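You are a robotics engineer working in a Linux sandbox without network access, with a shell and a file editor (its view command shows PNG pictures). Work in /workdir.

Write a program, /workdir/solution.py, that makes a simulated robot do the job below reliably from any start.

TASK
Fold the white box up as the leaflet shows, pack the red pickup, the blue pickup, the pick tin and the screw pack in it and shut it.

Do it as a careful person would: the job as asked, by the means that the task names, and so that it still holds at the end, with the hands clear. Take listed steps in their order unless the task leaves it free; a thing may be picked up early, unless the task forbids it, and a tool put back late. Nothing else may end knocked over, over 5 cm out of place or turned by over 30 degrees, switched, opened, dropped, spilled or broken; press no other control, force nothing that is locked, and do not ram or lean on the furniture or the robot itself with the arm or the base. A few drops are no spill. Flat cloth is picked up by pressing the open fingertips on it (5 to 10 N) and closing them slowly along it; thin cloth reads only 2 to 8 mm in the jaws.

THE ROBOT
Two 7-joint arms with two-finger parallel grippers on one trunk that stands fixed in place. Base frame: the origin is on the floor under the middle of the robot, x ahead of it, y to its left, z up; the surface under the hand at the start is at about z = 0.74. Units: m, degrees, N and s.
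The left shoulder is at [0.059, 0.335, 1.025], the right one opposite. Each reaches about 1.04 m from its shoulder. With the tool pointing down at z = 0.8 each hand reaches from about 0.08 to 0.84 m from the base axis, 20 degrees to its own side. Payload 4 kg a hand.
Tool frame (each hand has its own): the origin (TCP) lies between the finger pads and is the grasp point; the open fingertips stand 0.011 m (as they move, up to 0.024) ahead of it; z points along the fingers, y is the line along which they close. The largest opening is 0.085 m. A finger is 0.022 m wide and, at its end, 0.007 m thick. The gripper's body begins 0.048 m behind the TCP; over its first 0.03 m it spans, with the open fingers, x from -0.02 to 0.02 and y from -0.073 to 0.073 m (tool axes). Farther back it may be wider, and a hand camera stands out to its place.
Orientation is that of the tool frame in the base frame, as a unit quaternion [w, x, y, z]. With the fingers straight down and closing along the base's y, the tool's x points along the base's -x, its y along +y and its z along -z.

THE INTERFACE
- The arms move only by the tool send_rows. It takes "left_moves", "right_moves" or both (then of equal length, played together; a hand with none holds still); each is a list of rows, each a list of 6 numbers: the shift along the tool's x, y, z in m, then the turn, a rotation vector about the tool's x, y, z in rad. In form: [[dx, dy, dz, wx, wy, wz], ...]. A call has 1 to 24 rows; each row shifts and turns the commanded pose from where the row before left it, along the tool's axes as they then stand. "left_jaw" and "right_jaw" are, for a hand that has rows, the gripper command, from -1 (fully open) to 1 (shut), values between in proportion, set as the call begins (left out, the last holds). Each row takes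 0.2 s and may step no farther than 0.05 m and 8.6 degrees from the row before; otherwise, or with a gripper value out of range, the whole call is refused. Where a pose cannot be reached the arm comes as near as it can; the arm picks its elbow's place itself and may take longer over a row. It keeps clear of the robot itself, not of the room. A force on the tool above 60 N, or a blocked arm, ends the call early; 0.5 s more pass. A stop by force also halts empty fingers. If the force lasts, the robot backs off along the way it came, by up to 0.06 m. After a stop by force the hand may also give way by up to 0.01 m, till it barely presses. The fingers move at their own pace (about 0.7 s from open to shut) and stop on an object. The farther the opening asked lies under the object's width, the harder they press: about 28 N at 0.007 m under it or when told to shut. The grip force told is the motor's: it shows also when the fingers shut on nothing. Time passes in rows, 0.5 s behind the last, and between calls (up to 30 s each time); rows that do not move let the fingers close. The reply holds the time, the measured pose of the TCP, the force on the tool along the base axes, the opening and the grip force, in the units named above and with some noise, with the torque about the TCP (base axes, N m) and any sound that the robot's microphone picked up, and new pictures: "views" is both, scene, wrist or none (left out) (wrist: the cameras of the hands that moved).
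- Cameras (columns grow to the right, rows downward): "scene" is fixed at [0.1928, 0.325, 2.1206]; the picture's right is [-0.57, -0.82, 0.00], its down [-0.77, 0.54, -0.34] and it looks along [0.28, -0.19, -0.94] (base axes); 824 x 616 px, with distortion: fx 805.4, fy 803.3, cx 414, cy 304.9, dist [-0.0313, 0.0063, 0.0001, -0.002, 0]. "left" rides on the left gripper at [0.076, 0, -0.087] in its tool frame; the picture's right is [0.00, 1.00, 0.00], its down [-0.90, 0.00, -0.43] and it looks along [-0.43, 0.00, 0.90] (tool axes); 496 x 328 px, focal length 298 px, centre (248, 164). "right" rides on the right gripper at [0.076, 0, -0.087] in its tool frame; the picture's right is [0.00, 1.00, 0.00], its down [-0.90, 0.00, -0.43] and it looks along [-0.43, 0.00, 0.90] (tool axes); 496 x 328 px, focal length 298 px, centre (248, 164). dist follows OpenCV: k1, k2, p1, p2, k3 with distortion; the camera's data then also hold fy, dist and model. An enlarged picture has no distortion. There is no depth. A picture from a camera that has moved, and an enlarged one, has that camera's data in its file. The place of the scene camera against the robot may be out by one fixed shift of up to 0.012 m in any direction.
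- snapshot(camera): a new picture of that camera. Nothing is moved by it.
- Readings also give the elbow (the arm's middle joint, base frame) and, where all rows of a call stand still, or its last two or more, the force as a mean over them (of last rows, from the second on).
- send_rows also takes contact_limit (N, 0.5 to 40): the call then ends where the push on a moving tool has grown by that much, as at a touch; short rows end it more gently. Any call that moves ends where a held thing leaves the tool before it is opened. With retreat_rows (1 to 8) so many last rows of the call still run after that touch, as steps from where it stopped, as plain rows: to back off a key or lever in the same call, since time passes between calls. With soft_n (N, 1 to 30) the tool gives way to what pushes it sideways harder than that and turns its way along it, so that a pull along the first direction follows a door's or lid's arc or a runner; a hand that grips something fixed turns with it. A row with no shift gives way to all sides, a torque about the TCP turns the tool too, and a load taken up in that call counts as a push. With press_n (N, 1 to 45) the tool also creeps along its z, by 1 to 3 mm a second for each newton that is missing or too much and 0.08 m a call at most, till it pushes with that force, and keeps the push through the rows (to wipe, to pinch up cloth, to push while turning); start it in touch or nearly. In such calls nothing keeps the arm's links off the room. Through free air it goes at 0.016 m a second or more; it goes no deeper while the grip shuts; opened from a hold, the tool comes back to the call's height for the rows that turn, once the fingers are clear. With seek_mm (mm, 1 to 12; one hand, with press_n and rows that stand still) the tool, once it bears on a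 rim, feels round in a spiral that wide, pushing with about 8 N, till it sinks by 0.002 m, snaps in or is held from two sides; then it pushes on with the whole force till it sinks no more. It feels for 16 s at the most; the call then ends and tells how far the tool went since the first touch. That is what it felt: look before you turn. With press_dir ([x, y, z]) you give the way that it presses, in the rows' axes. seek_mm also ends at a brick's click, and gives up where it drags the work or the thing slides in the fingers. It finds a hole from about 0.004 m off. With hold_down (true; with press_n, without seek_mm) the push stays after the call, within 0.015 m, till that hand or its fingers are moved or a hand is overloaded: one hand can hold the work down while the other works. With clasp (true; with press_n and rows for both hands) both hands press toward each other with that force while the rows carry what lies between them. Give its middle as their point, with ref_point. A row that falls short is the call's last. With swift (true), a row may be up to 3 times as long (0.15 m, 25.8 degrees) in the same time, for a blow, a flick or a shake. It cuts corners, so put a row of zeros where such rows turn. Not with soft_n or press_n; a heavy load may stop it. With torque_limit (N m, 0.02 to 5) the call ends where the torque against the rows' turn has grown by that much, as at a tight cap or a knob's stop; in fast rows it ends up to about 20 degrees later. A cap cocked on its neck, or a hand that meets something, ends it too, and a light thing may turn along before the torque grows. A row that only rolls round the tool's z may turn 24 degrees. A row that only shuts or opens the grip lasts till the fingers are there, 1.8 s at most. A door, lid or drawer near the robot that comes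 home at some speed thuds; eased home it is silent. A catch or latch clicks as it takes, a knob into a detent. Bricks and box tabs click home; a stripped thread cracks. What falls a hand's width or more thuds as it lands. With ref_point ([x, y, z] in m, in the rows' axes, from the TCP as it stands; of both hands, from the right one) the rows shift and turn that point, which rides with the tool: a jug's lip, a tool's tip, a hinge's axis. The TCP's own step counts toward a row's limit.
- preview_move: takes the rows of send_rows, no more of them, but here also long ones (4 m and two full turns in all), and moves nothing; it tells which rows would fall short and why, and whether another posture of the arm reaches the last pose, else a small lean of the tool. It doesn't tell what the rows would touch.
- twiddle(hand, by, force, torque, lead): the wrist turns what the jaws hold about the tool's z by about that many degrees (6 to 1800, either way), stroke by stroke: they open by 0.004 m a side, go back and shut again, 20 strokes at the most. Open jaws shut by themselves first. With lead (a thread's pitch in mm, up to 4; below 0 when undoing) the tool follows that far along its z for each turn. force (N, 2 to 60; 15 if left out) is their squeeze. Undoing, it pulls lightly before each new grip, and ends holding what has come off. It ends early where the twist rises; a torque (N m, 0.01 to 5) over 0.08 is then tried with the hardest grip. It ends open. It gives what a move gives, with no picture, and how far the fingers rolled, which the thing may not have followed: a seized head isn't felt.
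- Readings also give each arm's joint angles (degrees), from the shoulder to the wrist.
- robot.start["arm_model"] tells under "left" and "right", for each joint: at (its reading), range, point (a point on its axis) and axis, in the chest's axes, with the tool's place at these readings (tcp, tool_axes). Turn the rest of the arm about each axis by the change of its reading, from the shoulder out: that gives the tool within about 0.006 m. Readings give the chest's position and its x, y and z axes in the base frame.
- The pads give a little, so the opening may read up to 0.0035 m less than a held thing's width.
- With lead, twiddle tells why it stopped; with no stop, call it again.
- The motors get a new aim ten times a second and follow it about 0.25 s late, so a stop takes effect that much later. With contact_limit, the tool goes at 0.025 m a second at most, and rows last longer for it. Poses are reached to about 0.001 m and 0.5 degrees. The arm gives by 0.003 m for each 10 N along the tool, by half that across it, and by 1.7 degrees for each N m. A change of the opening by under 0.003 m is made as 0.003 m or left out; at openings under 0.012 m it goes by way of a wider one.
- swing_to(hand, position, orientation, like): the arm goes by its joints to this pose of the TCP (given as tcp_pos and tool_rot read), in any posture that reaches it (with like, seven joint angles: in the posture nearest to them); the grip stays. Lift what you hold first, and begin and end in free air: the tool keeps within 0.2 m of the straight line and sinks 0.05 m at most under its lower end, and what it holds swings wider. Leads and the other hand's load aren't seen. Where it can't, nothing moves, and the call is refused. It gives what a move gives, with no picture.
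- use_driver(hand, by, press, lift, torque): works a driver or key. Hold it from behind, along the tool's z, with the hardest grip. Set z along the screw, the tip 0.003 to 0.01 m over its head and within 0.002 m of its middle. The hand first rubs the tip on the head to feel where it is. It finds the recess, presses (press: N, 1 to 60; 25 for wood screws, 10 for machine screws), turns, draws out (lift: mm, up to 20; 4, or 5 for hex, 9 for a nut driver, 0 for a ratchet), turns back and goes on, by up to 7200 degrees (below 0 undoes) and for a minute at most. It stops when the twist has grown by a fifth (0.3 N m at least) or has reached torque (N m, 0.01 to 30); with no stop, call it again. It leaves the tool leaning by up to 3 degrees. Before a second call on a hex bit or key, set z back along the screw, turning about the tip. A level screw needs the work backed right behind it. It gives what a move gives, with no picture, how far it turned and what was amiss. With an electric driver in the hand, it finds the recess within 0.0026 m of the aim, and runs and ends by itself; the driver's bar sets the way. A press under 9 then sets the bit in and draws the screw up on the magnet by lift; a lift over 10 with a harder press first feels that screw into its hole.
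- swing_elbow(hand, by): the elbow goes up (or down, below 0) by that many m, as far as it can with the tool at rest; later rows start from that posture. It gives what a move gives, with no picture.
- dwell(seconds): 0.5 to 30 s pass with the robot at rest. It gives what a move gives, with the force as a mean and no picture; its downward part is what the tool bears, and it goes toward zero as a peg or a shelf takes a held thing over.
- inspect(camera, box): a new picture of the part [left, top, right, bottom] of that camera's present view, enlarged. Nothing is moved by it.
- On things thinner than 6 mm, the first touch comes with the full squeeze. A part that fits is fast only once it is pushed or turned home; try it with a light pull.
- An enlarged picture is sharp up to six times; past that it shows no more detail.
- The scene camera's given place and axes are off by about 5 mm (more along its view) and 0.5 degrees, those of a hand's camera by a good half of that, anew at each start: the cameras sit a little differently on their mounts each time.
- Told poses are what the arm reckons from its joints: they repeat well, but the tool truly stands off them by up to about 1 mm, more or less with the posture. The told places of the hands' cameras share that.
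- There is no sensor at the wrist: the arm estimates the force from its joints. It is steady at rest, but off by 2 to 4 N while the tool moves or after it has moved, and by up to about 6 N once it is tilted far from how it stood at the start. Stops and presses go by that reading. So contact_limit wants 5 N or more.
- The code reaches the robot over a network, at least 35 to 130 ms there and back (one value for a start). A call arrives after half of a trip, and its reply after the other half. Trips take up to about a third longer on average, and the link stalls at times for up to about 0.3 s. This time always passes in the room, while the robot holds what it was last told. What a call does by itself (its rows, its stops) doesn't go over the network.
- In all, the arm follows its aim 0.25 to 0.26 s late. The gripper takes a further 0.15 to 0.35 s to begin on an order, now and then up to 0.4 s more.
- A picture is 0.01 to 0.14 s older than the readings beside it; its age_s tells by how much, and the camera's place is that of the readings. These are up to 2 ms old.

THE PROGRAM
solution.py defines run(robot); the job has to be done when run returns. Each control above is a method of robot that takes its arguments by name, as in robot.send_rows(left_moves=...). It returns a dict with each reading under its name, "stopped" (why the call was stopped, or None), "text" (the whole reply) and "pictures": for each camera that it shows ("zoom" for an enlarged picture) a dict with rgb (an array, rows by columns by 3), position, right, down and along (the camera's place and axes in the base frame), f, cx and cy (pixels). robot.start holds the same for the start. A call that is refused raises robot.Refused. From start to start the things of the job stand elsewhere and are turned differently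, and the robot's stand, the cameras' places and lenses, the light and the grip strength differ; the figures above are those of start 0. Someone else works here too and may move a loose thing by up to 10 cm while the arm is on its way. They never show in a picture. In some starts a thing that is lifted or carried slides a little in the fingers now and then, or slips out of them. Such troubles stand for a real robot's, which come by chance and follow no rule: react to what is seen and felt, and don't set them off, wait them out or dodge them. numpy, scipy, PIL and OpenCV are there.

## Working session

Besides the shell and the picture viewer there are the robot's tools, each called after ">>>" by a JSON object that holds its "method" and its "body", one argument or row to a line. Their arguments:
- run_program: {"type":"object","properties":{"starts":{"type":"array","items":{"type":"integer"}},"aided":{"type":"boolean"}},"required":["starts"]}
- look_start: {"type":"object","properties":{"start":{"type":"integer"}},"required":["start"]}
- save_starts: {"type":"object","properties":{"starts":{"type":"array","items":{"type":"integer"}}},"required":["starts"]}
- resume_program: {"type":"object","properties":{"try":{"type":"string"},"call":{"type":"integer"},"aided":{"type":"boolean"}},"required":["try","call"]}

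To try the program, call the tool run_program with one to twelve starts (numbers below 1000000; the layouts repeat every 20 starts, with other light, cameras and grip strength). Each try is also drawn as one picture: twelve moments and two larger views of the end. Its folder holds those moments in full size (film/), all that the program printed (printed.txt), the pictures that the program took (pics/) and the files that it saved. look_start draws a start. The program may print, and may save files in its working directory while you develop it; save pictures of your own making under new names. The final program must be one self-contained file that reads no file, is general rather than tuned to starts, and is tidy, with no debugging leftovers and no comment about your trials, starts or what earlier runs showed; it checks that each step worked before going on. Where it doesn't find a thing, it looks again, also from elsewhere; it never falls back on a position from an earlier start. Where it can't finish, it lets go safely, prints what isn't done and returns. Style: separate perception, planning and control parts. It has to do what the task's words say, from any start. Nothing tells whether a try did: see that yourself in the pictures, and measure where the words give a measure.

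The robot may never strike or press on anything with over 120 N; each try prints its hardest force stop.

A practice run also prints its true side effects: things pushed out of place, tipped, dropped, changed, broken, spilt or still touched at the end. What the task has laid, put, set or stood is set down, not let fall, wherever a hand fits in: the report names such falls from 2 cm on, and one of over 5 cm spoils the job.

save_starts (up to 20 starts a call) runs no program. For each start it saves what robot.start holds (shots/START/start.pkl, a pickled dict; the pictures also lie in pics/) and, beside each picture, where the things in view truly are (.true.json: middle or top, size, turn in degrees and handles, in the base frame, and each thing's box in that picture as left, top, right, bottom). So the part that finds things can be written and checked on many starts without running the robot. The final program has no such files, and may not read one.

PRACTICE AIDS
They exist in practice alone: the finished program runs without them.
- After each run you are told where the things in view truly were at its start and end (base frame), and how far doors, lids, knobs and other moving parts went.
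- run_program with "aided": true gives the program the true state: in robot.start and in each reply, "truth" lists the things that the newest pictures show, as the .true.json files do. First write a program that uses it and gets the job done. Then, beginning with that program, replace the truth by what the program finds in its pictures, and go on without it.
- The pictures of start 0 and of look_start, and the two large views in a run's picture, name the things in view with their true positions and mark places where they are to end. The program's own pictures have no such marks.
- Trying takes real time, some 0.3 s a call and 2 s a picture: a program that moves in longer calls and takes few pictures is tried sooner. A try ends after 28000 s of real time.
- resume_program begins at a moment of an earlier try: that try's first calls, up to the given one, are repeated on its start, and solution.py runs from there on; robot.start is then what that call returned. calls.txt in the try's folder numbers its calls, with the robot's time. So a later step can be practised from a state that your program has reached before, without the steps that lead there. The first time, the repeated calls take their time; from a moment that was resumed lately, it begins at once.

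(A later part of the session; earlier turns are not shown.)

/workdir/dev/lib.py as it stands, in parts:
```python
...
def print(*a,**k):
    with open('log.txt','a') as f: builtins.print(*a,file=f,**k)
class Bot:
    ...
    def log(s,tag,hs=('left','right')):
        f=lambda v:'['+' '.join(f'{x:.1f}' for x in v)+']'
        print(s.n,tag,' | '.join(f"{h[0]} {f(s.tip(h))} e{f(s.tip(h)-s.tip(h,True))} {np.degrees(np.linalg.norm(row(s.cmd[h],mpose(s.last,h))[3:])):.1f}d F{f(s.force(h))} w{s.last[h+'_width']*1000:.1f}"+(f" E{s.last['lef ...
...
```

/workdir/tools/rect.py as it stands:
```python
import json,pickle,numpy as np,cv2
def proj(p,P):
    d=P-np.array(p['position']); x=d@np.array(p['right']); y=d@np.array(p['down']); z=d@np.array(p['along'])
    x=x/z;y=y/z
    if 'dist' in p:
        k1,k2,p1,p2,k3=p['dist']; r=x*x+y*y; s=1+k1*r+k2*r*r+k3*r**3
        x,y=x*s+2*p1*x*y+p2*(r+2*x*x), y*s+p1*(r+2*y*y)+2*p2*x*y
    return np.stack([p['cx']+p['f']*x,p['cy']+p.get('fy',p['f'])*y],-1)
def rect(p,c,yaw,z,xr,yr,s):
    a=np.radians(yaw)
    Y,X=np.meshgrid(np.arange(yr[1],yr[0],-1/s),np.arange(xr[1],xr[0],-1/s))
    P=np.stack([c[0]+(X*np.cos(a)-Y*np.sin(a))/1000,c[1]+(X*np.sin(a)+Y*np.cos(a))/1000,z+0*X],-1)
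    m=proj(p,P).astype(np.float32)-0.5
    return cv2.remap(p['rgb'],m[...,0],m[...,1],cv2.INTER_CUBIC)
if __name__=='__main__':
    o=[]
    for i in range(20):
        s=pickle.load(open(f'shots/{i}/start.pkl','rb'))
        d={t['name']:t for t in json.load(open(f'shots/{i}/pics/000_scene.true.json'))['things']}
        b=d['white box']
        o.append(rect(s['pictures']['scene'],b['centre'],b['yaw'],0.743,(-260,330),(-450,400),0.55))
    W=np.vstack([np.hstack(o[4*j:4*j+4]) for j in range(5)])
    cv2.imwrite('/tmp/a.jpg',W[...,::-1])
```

View /tmp/b.jpg

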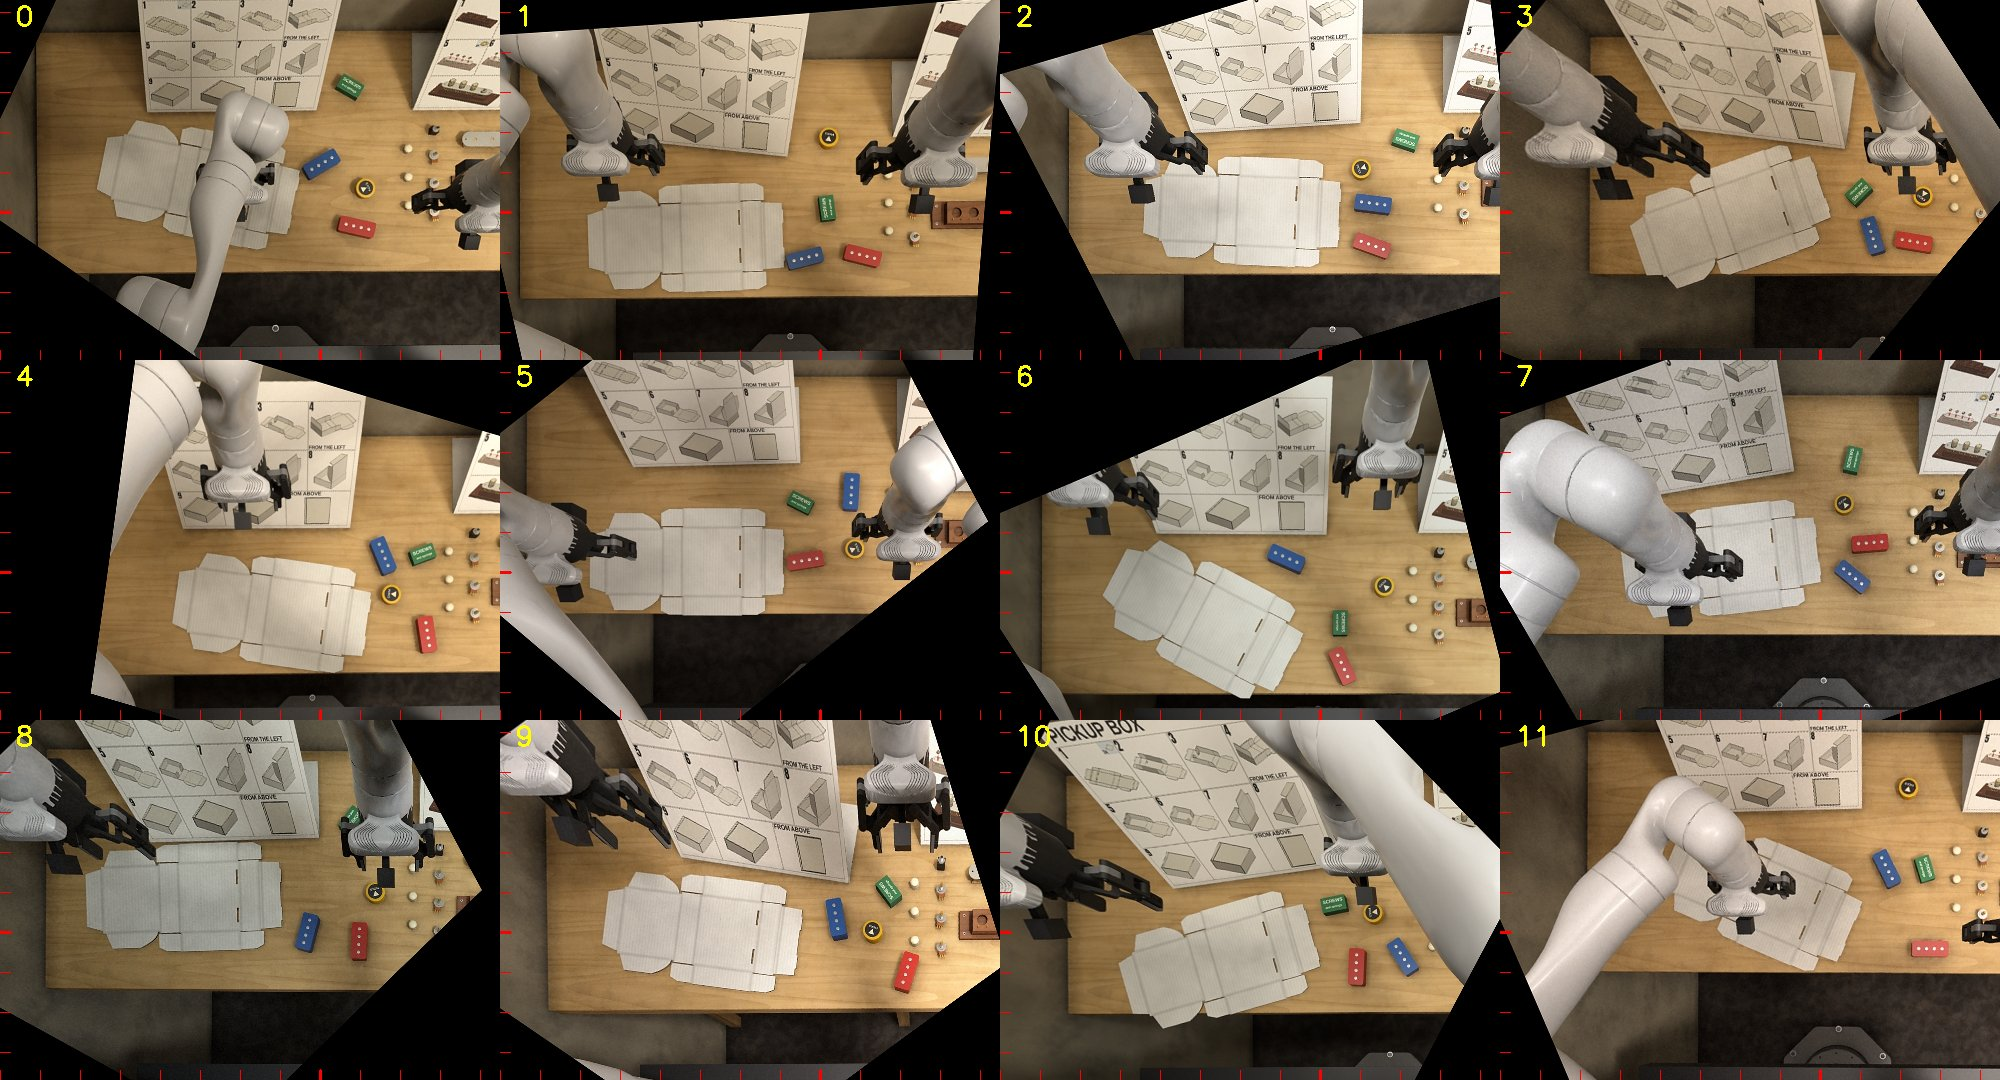

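View /tmp/a.jpg

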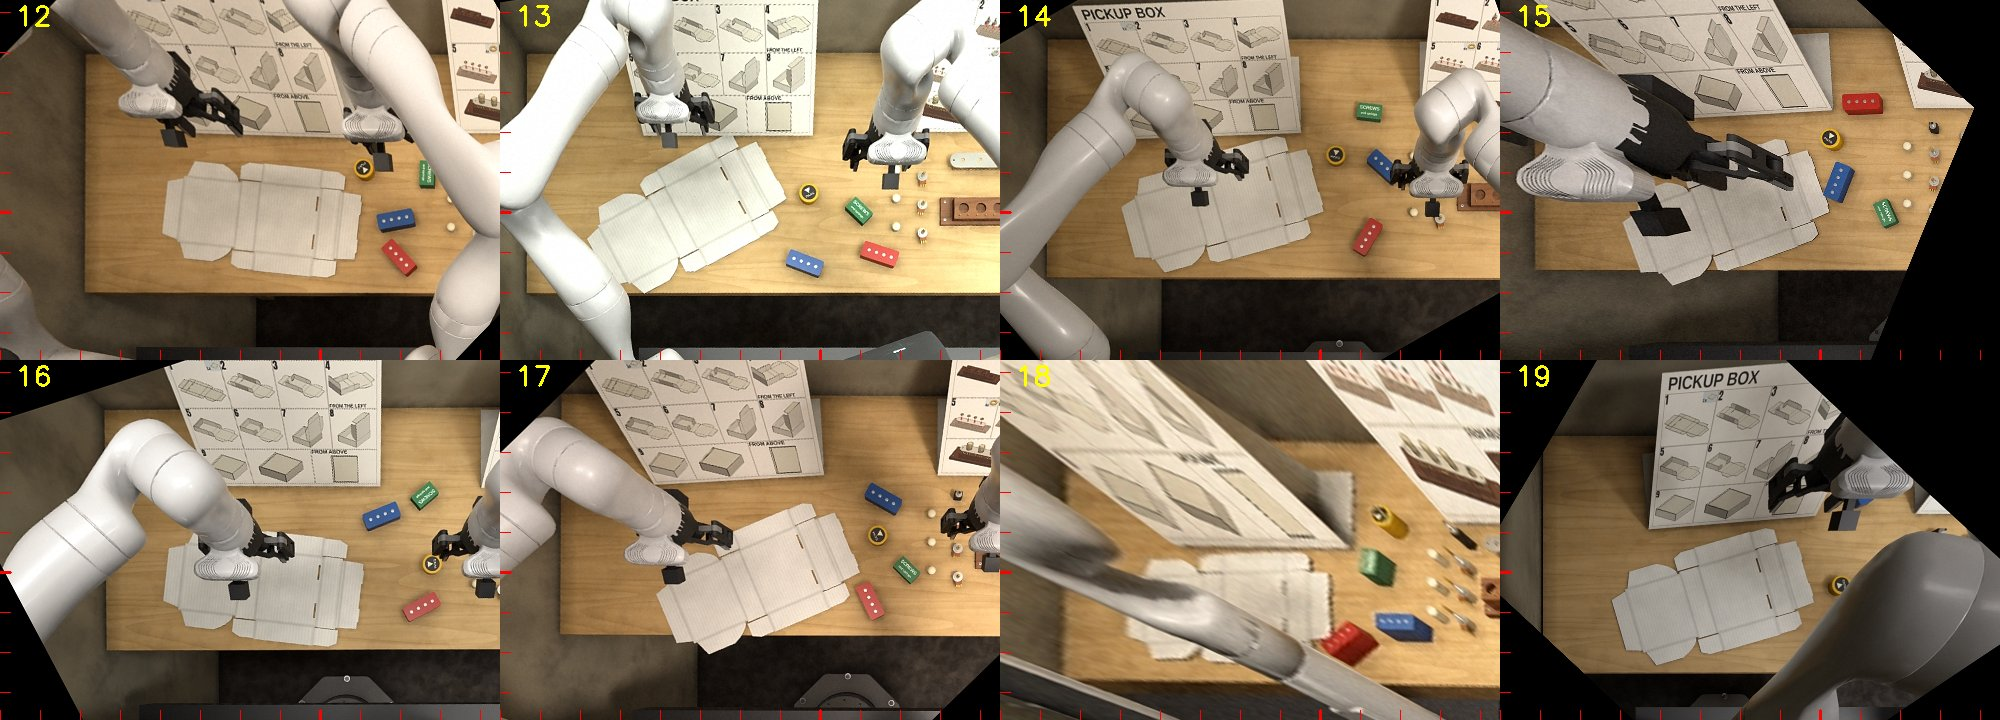

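```bash
cd /workdir; python3 - <<'E'
import pickle,numpy as np,cv2
np.set_printoptions(suppress=True,precision=4,linewidth=200)
o=[]
for i in range(20):
    s=pickle.load(open(f'shots/{i}/start.pkl','rb'))
    print(i,[ (c,s['pictures'][c]['rgb'].shape[:2],round(s['pictures'][c]['f']),s['pictures'][c]['cx'],'dist' in s['pictures'][c]) for c in('left','right')],np.round(s['left_tcp_pos'],2),np.round(s['right_tcp_pos'],2))
    if i in (0,3,6,8,13,18): o+= [s['pictures']['left']['rgb'],s['pictures']['right']['rgb']]
o=[cv2.resize(m,(496,328)) for m in o]
cv2.imwrite('/tmp/a.jpg',np.vstack([np.hstack(o[4*j:4*j+4]) for j in range(3)])[...,::-1],[1,88])
print(s['pictures']['left'].keys()); print(s.keys())
for h in('left','right'):
    m=s['arm_model'][h]; print(h,{k:v for k,v in m.items() if k!='joints'} if isinstance(m,dict) else m)
    if 'joints' in m:
        for j in m['joints']: print(j)
E
```

```text
0 [('left', (328, 496), 298, 248.0, False), ('right', (328, 496), 298, 248.0, False)] [0.49 0.23 1.02] [ 0.43 -0.16  1.07]
1 [('left', (328, 496), 298, 248.0, False), ('right', (328, 496), 298, 248.0, False)] [0.49 0.39 1.03] [ 0.46 -0.07  1.08]
2 [('left', (328, 496), 298, 248.0, False), ('right', (328, 496), 298, 248.0, False)] [0.48 0.25 1.06] [ 0.48 -0.26  1.05]
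3 [('left', (328, 496), 298, 248.0, False), ('right', (328, 496), 298, 248.0, False)] [0.44 0.12 1.06] [ 0.48 -0.25  0.99]
4 [('left', (328, 496), 298, 248.0, False), ('right', (328, 496), 298, 248.0, False)] [0.53 0.14 1.03] [ 0.5  -0.37  1.04]
5 [('left', (328, 496), 298, 248.0, False), ('right', (328, 496), 298, 248.0, False)] [0.49 0.39 1.02] [ 0.53 -0.13  1.01]
6 [('left', (328, 496), 298, 248.0, False), ('right', (328, 496), 298, 248.0, False)] [0.51 0.37 0.99] [ 0.54 -0.08  1.01]
7 [('left', (328, 496), 298, 248.0, False), ('right', (328, 496), 298, 248.0, False)] [0.42 0.19 1.07] [ 0.5  -0.22  1.04]
8 [('left', (328, 496), 298, 248.0, False), ('right', (328, 496), 298, 248.0, False)] [0.53 0.28 1.01] [ 0.51 -0.18  1.01]
9 [('left', (328, 496), 298, 248.0, False), ('right', (328, 496), 298, 248.0, False)] [0.49 0.24 1.  ] [ 0.5  -0.21  0.97]
10 [('left', (328, 496), 298, 248.0, False), ('right', (328, 496), 298, 248.0, False)] [0.42 0.18 1.06] [ 0.5  -0.21  0.99]
11 [('left', (328, 496), 298, 248.0, False), ('right', (328, 496), 298, 248.0, False)] [0.53 0.1  0.99] [ 0.44 -0.32  1.07]
12 [('left', (328, 496), 298, 248.0, False), ('right', (328, 496), 298, 248.0, False)] [0.54 0.09 1.  ] [ 0.46 -0.28  1.06]
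13 [('left', (328, 496), 298, 248.0, False), ('right', (328, 496), 298, 248.0, False)] [0.57 0.31 0.99] [ 0.45 -0.08  1.07]
14 [('left', (328, 496), 298, 248.0, False), ('right', (328, 496), 298, 248.0, False)] [0.51 0.19 1.01] [ 0.49 -0.23  1.  ]
15 [('left', (328, 496), 298, 248.0, False), ('right', (328, 496), 298, 248.0, False)] [0.51 0.18 1.05] [ 0.44 -0.13  1.07]
16 [('left', (328, 496), 298, 248.0, False), ('right', (328, 496), 298, 248.0, False)] [0.45 0.08 1.03] [ 0.45 -0.3   1.03]
17 [('left', (328, 496), 298, 248.0, False), ('right', (328, 496), 298, 248.0, False)] [0.51 0.19 0.98] [ 0.53 -0.33  0.98]
18 [('left', (328, 496), 298, 248.0, False), ('right', (328, 496), 298, 248.0, False)] [0.37 0.04 1.02] [ 0.51 -0.37  1.04]
19 [('left', (328, 496), 298, 248.0, False), ('right', (328, 496), 298, 248.0, False)] [0.5  0.22 1.05] [ 0.43 -0.15  1.07]
dict_keys(['position', 'right', 'down', 'along', 'f', 'cx', 'cy', 'age_s', 'rgb'])
dict_keys(['stopped', 'text', 'time_s', 'left_tcp_pos', 'left_tool_rot', 'left_wrist_force', 'left_ft_torque', 'left_width', 'left_finger_force', 'left_joint angles', 'left_elbow', 'right_tcp_pos', 'right_tool_rot', 'right_wrist_force', 'right_ft_torque', 'right_width', 'right_finger_force', 'right_joint angles', 'right_elbow', 'chest position', 'chest axes', 'pictures', 'arm_model'])
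left {'at': [-2.81, 21.63, -24.84, 80.6, 9.02, 79.73, 157.93], 'range': [[-175.0, 175.0], [-126.0, 126.0], [-175.0, 175.0], [2.0, 145.0], [-175.0, 175.0], [-117.0, 117.0], [-175.0, 175.0]], 'point': [[0.06, 0.33, -0.1284], [0.0597, 0.3354, 0.0], [0.1369, 0.3455, 0.1956], [0.2121, 0.3434, 0.3921], [0.4, 0.2604, 0.3559], [0.4965, 0.221, 0.3371], [0.4964, 0.2207, 0.1696]], 'axis': [[0.0, 0.0, -1.0], [-0.049, 0.9988, 0.0], [0.3682, 0.0181, 0.9296], [0.3455, 0.9255, -0.1548], [0.9117, -0.3702, -0.1783], [0.3761, 0.9266, -0.0006], [-0.0002, -0.0006, -1.0]], 'slides': [False, False, False, False, False, False, False], 'tcp': [0.4964, 0.2207, 0.0276], 'tool_axes': [[-1.0, 0.0003, 0.0002], [0.0003, 1.0, -0.0006], [-0.0002, -0.0006, -1.0]]}
right {'at': [-5.95, 19.17, -43.87, 84.2, 13.26, 81.92, 141.85], 'range': [[-175.0, 175.0], [-126.0, 126.0], [-175.0, 175.0], [2.0, 145.0], [-175.0, 175.0], [-117.0, 117.0], [-175.0, 175.0]], 'point': [[0.06, -0.33, -0.1284], [0.0594, -0.3353, 0.0], [0.1275, -0.3489, 0.1987], [0.1925, -0.351, 0.3989], [0.3511, -0.2185, 0.3711], [0.4334, -0.1535, 0.3563], [0.4333, -0.1532, 0.1889]], 'axis': [[0.0, 0.0, 1.0], [0.1037, 0.9946, 0.0], [-0.3266, 0.0341, -0.9446], [-0.5763, 0.785, 0.2275], [-0.7784, -0.612, 0.1401], [-0.6181, 0.7861, 0.0004], [-0.0002, -0.0006, 1.0]], 'slides': [False, False, False, False, False, False, False], 'tcp': [0.4334, -0.1532, 0.0468], 'tool_axes': [[-1.0, -0.0005, -0.0002], [-0.0005, 1.0, 0.0006], [0.0002, 0.0006, -1.0]]}
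```

View /tmp/a.jpg

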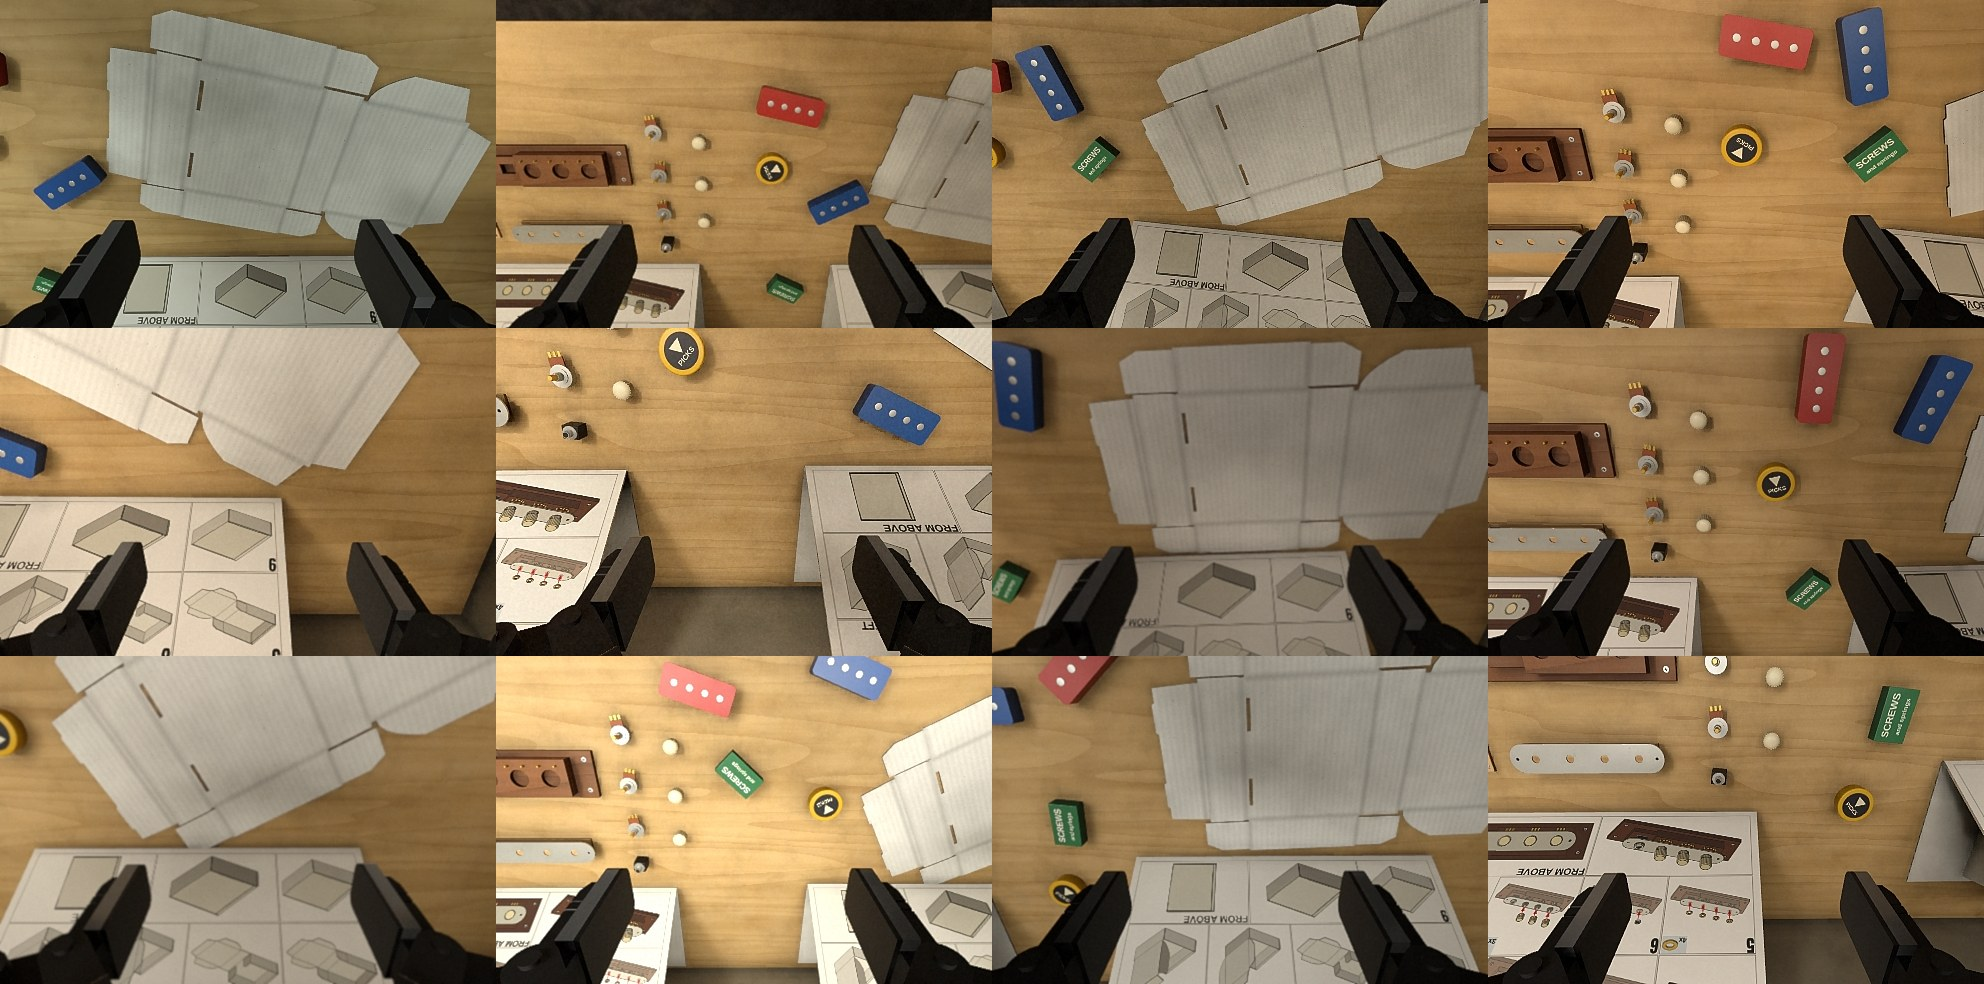

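```bash
cd /workdir; cat > /tmp/c.py <<'E'
import sys; sys.path.insert(0,'tools')
from rect import *
import collections
np.set_printoptions(suppress=True,precision=2,linewidth=200)
acc=collections.defaultdict(list)
for i in range(20):
    s=pickle.load(open(f'shots/{i}/start.pkl','rb')); D={}
    for c in('scene','left','right'):
        D.update({t['name']:t for t in json.load(open(f'shots/{i}/pics/000_{c}.true.json'))['things']})
    for c in('left','right'):
        p=s['pictures'][c]; im=cv2.GaussianBlur(p['rgb'].astype(np.float32),(0,0),1)+4
        F=np.stack([np.log(im[...,0]/im[...,1]),np.log(im[...,2]/im[...,1]),np.log(im[...,1])],-1)
        f=F.reshape(-1,3); g=f[(f[:,0]-f[:,1]>.25)&(f[:,2]>3.8)]; wood=np.median(g,0); acc['wood abs'].append(wood); acc['wood sd'].append(np.percentile(g,90,0)-np.percentile(g,10,0))
        for n,offs in(('white box',[(0,0),(0,-100),(0,200)]),('red pickup',[(0,12),(0,-12)]),('blue pickup',[(0,12),(0,-12)]),('screw pack',[(0,14),(0,-14)]),('pick tin',[(22,0),(-22,0),(0,22),(0,-22)])):
            if n not in D: continue
            t=D[n]; a=np.radians(t['yaw']); v=[]
            for x,y in offs:
                u=proj(p,np.array([t['centre'][0]+(x*np.cos(a)-y*np.sin(a))/1e3,t['centre'][1]+(x*np.sin(a)+y*np.cos(a))/1e3,t['foot_top_z'][1]])).astype(int)
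                if 5<u[0]<490 and 5<u[1]<215:
                    w=F[u[1]-2:u[1]+3,u[0]-2:u[0]+3].reshape(-1,3)-wood
                    v.append(w[np.abs(w[:,:2]).sum(1).argmax()] if n!='pick tin' else w[w[:,1].argmin()])
            if v: v=np.array(v); acc[n].append(v[np.abs(v[:,:2]).sum(1).argmax()] if n!='pick tin' else v[v[:,1].argmin()])
    names=['red pickup','blue pickup','pick tin','screw pack']
    poly=lambda t:cv2.boxPoints(((t['centre'][0]*1e3,t['centre'][1]*1e3),(t['size'][0]*1e3,t['size'][1]*1e3),t['yaw'])) if t['name']!='pick tin' else np.array([[t['centre'][0]*1e3+24*np.cos(a),t['centre'][1]*1e3+24*np.sin(a)] for a in np.linspace(0,6.28,16)],np.float32)
    out=[]
    for n in names:
        if n not in D: out.append('-'); continue
        g=[min([-cv2.pointPolygonTest(poly(D[n]),tuple(map(float,q)),True) for q in poly(t)]+[-cv2.pointPolygonTest(poly(t),tuple(map(float,q)),True) for q in poly(D[n])]) for m,t in D.items() if m!=n and 'size' in t and 'centre' in t and not m.startswith('white') and t['size'][0]<.1]
        out.append(f"{min(g):.0f}/{np.hypot(D[n]['centre'][0]-.059,D[n]['centre'][1]+.335):.2f}")
    print(i,out,end=' ; ')
print()
for k,v in acc.items(): v=np.array(v); print(k,len(v),v.min(0),np.median(v,0),v.max(0))
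print({n:t.get('size') for n,t in D.items() if not n.startswith('white')})
E
python3 /tmp/c.py
```

```text
0 ['54/0.46', '65/0.64', '54/0.54', '136/0.79'] ; 1 ['45/0.41', '48/0.50', '120/0.70', '64/0.55'] ; 2 ['54/0.42', '39/0.51', '39/0.60', '75/0.63'] ; 3 ['26/0.38', '26/0.43', '71/0.48', '39/0.55'] ; 4 ['37/0.29', '29/0.51', '29/0.41', '44/0.49'] ; 5 ['57/0.60', '71/0.69', '57/0.56', '71/0.73'] ; 6 ['28/0.35', '123/0.63', '41/0.44', '28/0.43'] ; 7 ['27/0.56', '27/0.50', '59/0.67', '59/0.77'] ; 8 ['55/0.47', '82/0.57', '55/0.57', '133/0.75'] ; 9 ['69/0.35', '39/0.54', '39/0.47', '30/0.55'] ; 10 ['52/0.43', '52/0.40', '41/0.52', '41/0.59'] ; 11 ['142/0.41', '46/0.62', '136/0.80', '46/0.60'] ; 12 ['25/0.35', '25/0.44', '97/0.59', '61/0.54'] ; 13 ['42/0.39', '89/0.49', '73/0.61', '42/0.51'] ; 14 ['98/0.45', '37/0.59', '51/0.66', '72/0.73'] ; 15 ['49/0.73', '35/0.57', '35/0.67', '27/0.46'] ; 16 ['43/0.36', '38/0.60', '43/0.45', '38/0.62'] ; 17 ['68/0.43', '43/0.65', '43/0.57', '57/0.47'] ; 18 ['40/0.31', '40/0.28', '60/0.54', '60/0.44'] ; 19 ['97/0.30', '149/0.69', '30/0.50', '30/0.47'] ; 
wood abs 40 [ 0.17 -0.54  4.5 ] [ 0.25 -0.45  4.8 ] [ 0.37 -0.35  5.24]
wood sd 40 [0.04 0.1  0.37] [0.12 0.23 0.59] [0.21 0.42 0.87]
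white box 29 [-0.21  0.31  0.07] [-0.19  0.37  0.31] [-0.17  0.41  0.6 ]
blue pickup 24 [-0.8   0.64 -0.74] [-0.7   0.91 -0.49] [-0.34  0.98 -0.16]
red pickup 15 [ 0.34  0.24 -1.26] [ 0.6   0.32 -0.6 ] [ 1.03  0.36 -0.27]
pick tin 23 [ 0.01 -1.61 -0.79] [ 0.1  -1.09 -0.26] [ 0.25 -0.61  0.32]
screw pack 16 [-0.85 -0.2  -1.01] [-0.8  -0.04 -0.21] [-0.68  0.04 -0.1 ]
{'red pickup': [0.089, 0.038, 0.021], 'blue pickup': [0.089, 0.038, 0.021], 'pick tin': [0.048, 0.048, 0.019], 'screw pack': [0.06, 0.036, 0.019], 'box leaflet': [0.42, 0.193, 0.265], 'cream dome knob': [0.02, 0.02, 0.018]}
```

```bash
cd /workdir; cut -c1-150 runs/016_start2/log.txt | sed 's/stopped in row \([0-9]*\) ([a-z ]*): the force on the tool changed by[a-z ]\{0,9\}/STOP\1 /; s/left /l./g; s/right /r./g; s/ w0.0//g' | head -34; cut -c1-110 runs/039_start2/log.txt | sed -n 3,16p; tail -3 runs/016_start2/calls.txt | cut -c1-200
```

```text
1 travel l [34.9 0.0 17.4] e[-0.1 0.0 -0.6] 0.2d F[-1.4 -0.1 3.0] | r [-152.1 -0.3 9.0] e[-0.1 -0.3 -1.0] 0.3d F[1.0 0.4 -2.1]  l.side=0
2 table r [-151.7 0.0 0.2] e[0.3 0.0 0.0] 0.3d F[0.7 -0.8 -0.8] STOP8 eft side=
3 touch l [35.1 -0.0 9.8] e[0.1 -0.0 -0.0] 0.2d F[0.1 0.1 5.3] STOP7 l.side=-
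4 press l [35.1 0.0 9.3] e[0.1 0.0 7.5] 0.2d F[-3.3 2.0 20.3]  l.side=0
5 press l [34.9 -0.1 8.9] e[-0.1 -0.1 16.3] 0.6d F[-7.1 4.3 37.9]  l.side=0
6 load l [34.9 -0.0 9.0] e[7.9 -0.0 16.4] 1.3d F[4.2 1.1 33.3] | r [-145.2 -0.1 0.9] e[-13.2 -0.1 0.7] 1.5d F[-14.5 -4.0 4.5]  l.side=-0
7 lift r [-139.0 0.7 23.3] e[-15.1 0.7 0.3] 1.8d F[-18.2 -4.0 3.8]  l.side=28
8 rel l [35.6 0.1 8.9] e[0.6 0.1 16.3] 0.5d F[-5.7 4.2 35.3] | r [-151.8 0.0 2.1] e[-0.6 0.0 -0.1] 0.3d F[0.5 -0.3 0.0]  l.side=10
9 fold r [-134.9 0.2 22.0] e[-9.1 0.2 -0.8] 1.0d F[-10.1 -3.2 0.7]  l.side=35
10 fold r [-70.0 1.0 27.1] e[-1.9 1.0 4.7] 0.3d F[-3.0 -2.7 5.3]  l.side=136
11 held r [-69.3 1.1 26.5] e[-1.2 1.1 4.1] 0.3d F[-1.9 -2.1 4.6]  l.side=138
12 rel r [-118.6 0.1 70.1] e[-0.6 0.1 0.1] 0.2d F[-1.1 -1.3 -0.6]  l.side=80
13 travel l [151.7 -0.3 9.4] e[-0.3 -0.3 -0.6] 0.4d F[1.5 0.5 0.6] | r [-35.7 0.9 16.9] e[-0.7 0.9 -1.1] 0.4d F[-0.3 0.1 -1.8]  r.side=0
14 table l [151.4 -0.3 -0.8] e[-0.6 -0.3 0.0] 0.4d F[-0.1 0.7 1.8] STOP8 r.s
15 touch r [-35.0 1.2 10.2] e[-0.0 1.2 -0.1] 0.4d F[0.0 -0.9 0.1] STOP7 ight si
16 press r [-34.9 1.3 9.7] e[0.1 1.3 7.5] 0.4d F[-2.7 -5.1 12.7]  r.side=0
17 press r [-34.9 1.6 9.4] e[0.1 1.6 20.3] 0.8d F[-7.4 -11.8 33.6]  r.side=0
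18 load l [144.0 -0.3 5.5] e[12.0 -0.3 6.3] 1.8d F[17.5 0.2 2.1] | r [-34.7 2.1 9.3] e[-7.7 2.1 20.2] 1.3d F[-15.7 -13.5 35.6]  r.side=6
19 lift l [133.0 0.3 31.1] e[10.3 0.3 9.1] 1.5d F[13.5 -0.2 8.4]  r.side=40
20 rel l [149.2 -0.2 1.4] e[-0.8 -0.2 0.2] 0.2d F[0.4 -0.4 1.8] | r [-34.5 2.6 9.6] e[0.5 2.6 20.5] 1.0d F[-6.4 -9.7 32.4]  r.side=17
21 fold l [128.5 -0.2 23.8] e[2.6 -0.2 1.0] 0.2d F[6.1 -1.4 0.3]  r.side=50
22 fold l [71.2 -0.3 27.6] e[3.0 -0.3 5.2] 0.2d F[3.2 -0.2 6.5]  r.side=135
23 held l [70.8 -0.2 27.2] e[2.7 -0.2 4.8] 0.3d F[3.0 -0.1 6.0]  r.side=136
24 rel l [118.2 0.3 69.5] e[0.2 0.3 -0.5] 0.2d F[-0.4 0.7 2.5]  r.side=79
    {'l.side': 79.8, 'r.side': 79.0, 'front wall': 0.0, 'l.front ear': -0.7, 'wall top': -0.0, 'back wall': 0.0, 'r.front ear': -1.1, 'r
26 travel l [0.0 50.3 19.5] e[0.0 0.3 1.5] 0.4d F[-1.0 1.2 1.8] | r [-110.4 -119.4 100.7] e[-0.4 0.6 0.7] 0.3d F[0.3 0.2 0.0]  l.front ea
27 touch l [0.1 50.3 9.7] e[0.1 0.3 -0.0] 0.4d F[-0.4 -1.8 2.2] STOP9 l.front
28 press l [0.1 50.3 9.3] e[0.1 0.3 7.6] 0.4d F[-3.5 -0.2 17.9]  l.front ear=-1 l.side=80 r.side=79
29 press l [0.3 50.5 9.3] e[0.3 0.5 14.5] 0.5d F[-5.9 1.3 30.9]  l.front ear=-1 l.side=80 r.side=79
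    {'back wall': 0.0, 'r.back ear': -1.1, 'l.back ear': -0.7, 'l.front ear': -0.7, 'r.side': 79.0, 'l.side': 79.8, 'lid': -0.0, 'rig
31 travel r [-112.5 -110.8 25.9] e[-0.8 0.7 0.6] 0.3d F[0.9 1.4 -0.6]  l.front ear=-1 l.side=80 r.side=79
32 ear r [-53.3 -52.6 34.7] e[-0.8 0.4 1.2] 0.3d F[-0.3 -1.4 0.0]  l.front ear=137 l.side=78 r.side=79
33 held r [-53.3 -52.7 35.0] e[-0.8 0.3 1.5] 0.3d F[-0.3 -1.3 0.0]  l.front ear=137 l.side=77 r.side=79
34 rel r [-60.6 -102.7 73.2] e[-0.2 0.6 0.8] 0.3d F[-0.7 -0.3 -2.0]  l.front ear=79 l.side=75 r.side=79
3 travel r [-150.0 -448.6 252.1] e[0.0 1.4 2.1] 0.3d F[-0.9 0.5 -0.3] w24.8 
4 travel r [110.7 -227.4 48.7] e[1.6 1.2 1.6] 0.3d F[-0.3 0.1 -0.3] w67.6 
5 empty r [110.5 -227.5 49.1] e[1.4 1.1 2.0] 0.4d F[-0.1 -0.1 -0.8] w67.6 
6 down r [110.0 -227.6 1.7] e[0.9 1.0 1.6] 0.3d F[0.6 0.3 -2.0] w67.6 
7 grip r [110.0 -227.6 1.9] e[0.9 1.0 1.8] 0.4d F[0.8 0.4 -1.8] w47.5 
17.6
8 up r [109.6 -227.5 48.6] e[0.5 1.1 1.5] 0.4d F[-0.3 -0.6 -1.6] w47.5 
9 full r [110.0 -227.6 48.8] e[0.9 1.0 1.7] 0.4d F[0.5 -0.6 -1.4] w47.5 
10 travel r [48.7 29.6 37.9] e[0.7 0.6 0.8] 0.3d F[-2.5 -1.4 -1.6] w47.5 
11 set r [48.1 29.7 4.9] e[0.1 0.7 1.3] 0.2d F[-0.4 -0.9 1.2] w47.5 
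12 open r [47.8 29.7 3.8] e[-0.2 0.7 0.2] 0.2d F[-1.2 -0.7 0.3] w54.4 
13 up r [48.0 30.3 87.8] e[0.0 1.3 0.7] 0.2d F[-0.6 -0.2 -1.4] w54.4 
14 travel r [187.5 -334.2 50.7] e[0.8 0.5 1.9] 0.2d F[0.1 -0.6 -0.3] w54.4 
15 empty r [187.3 -333.8 51.1] e[0.5 0.9 2.3] 0.2d F[0.2 -0.9 -0.1] w54.4 
38 115.3 s send_rows
39 118.2 s send_rows
40 118.3 s inspect
```

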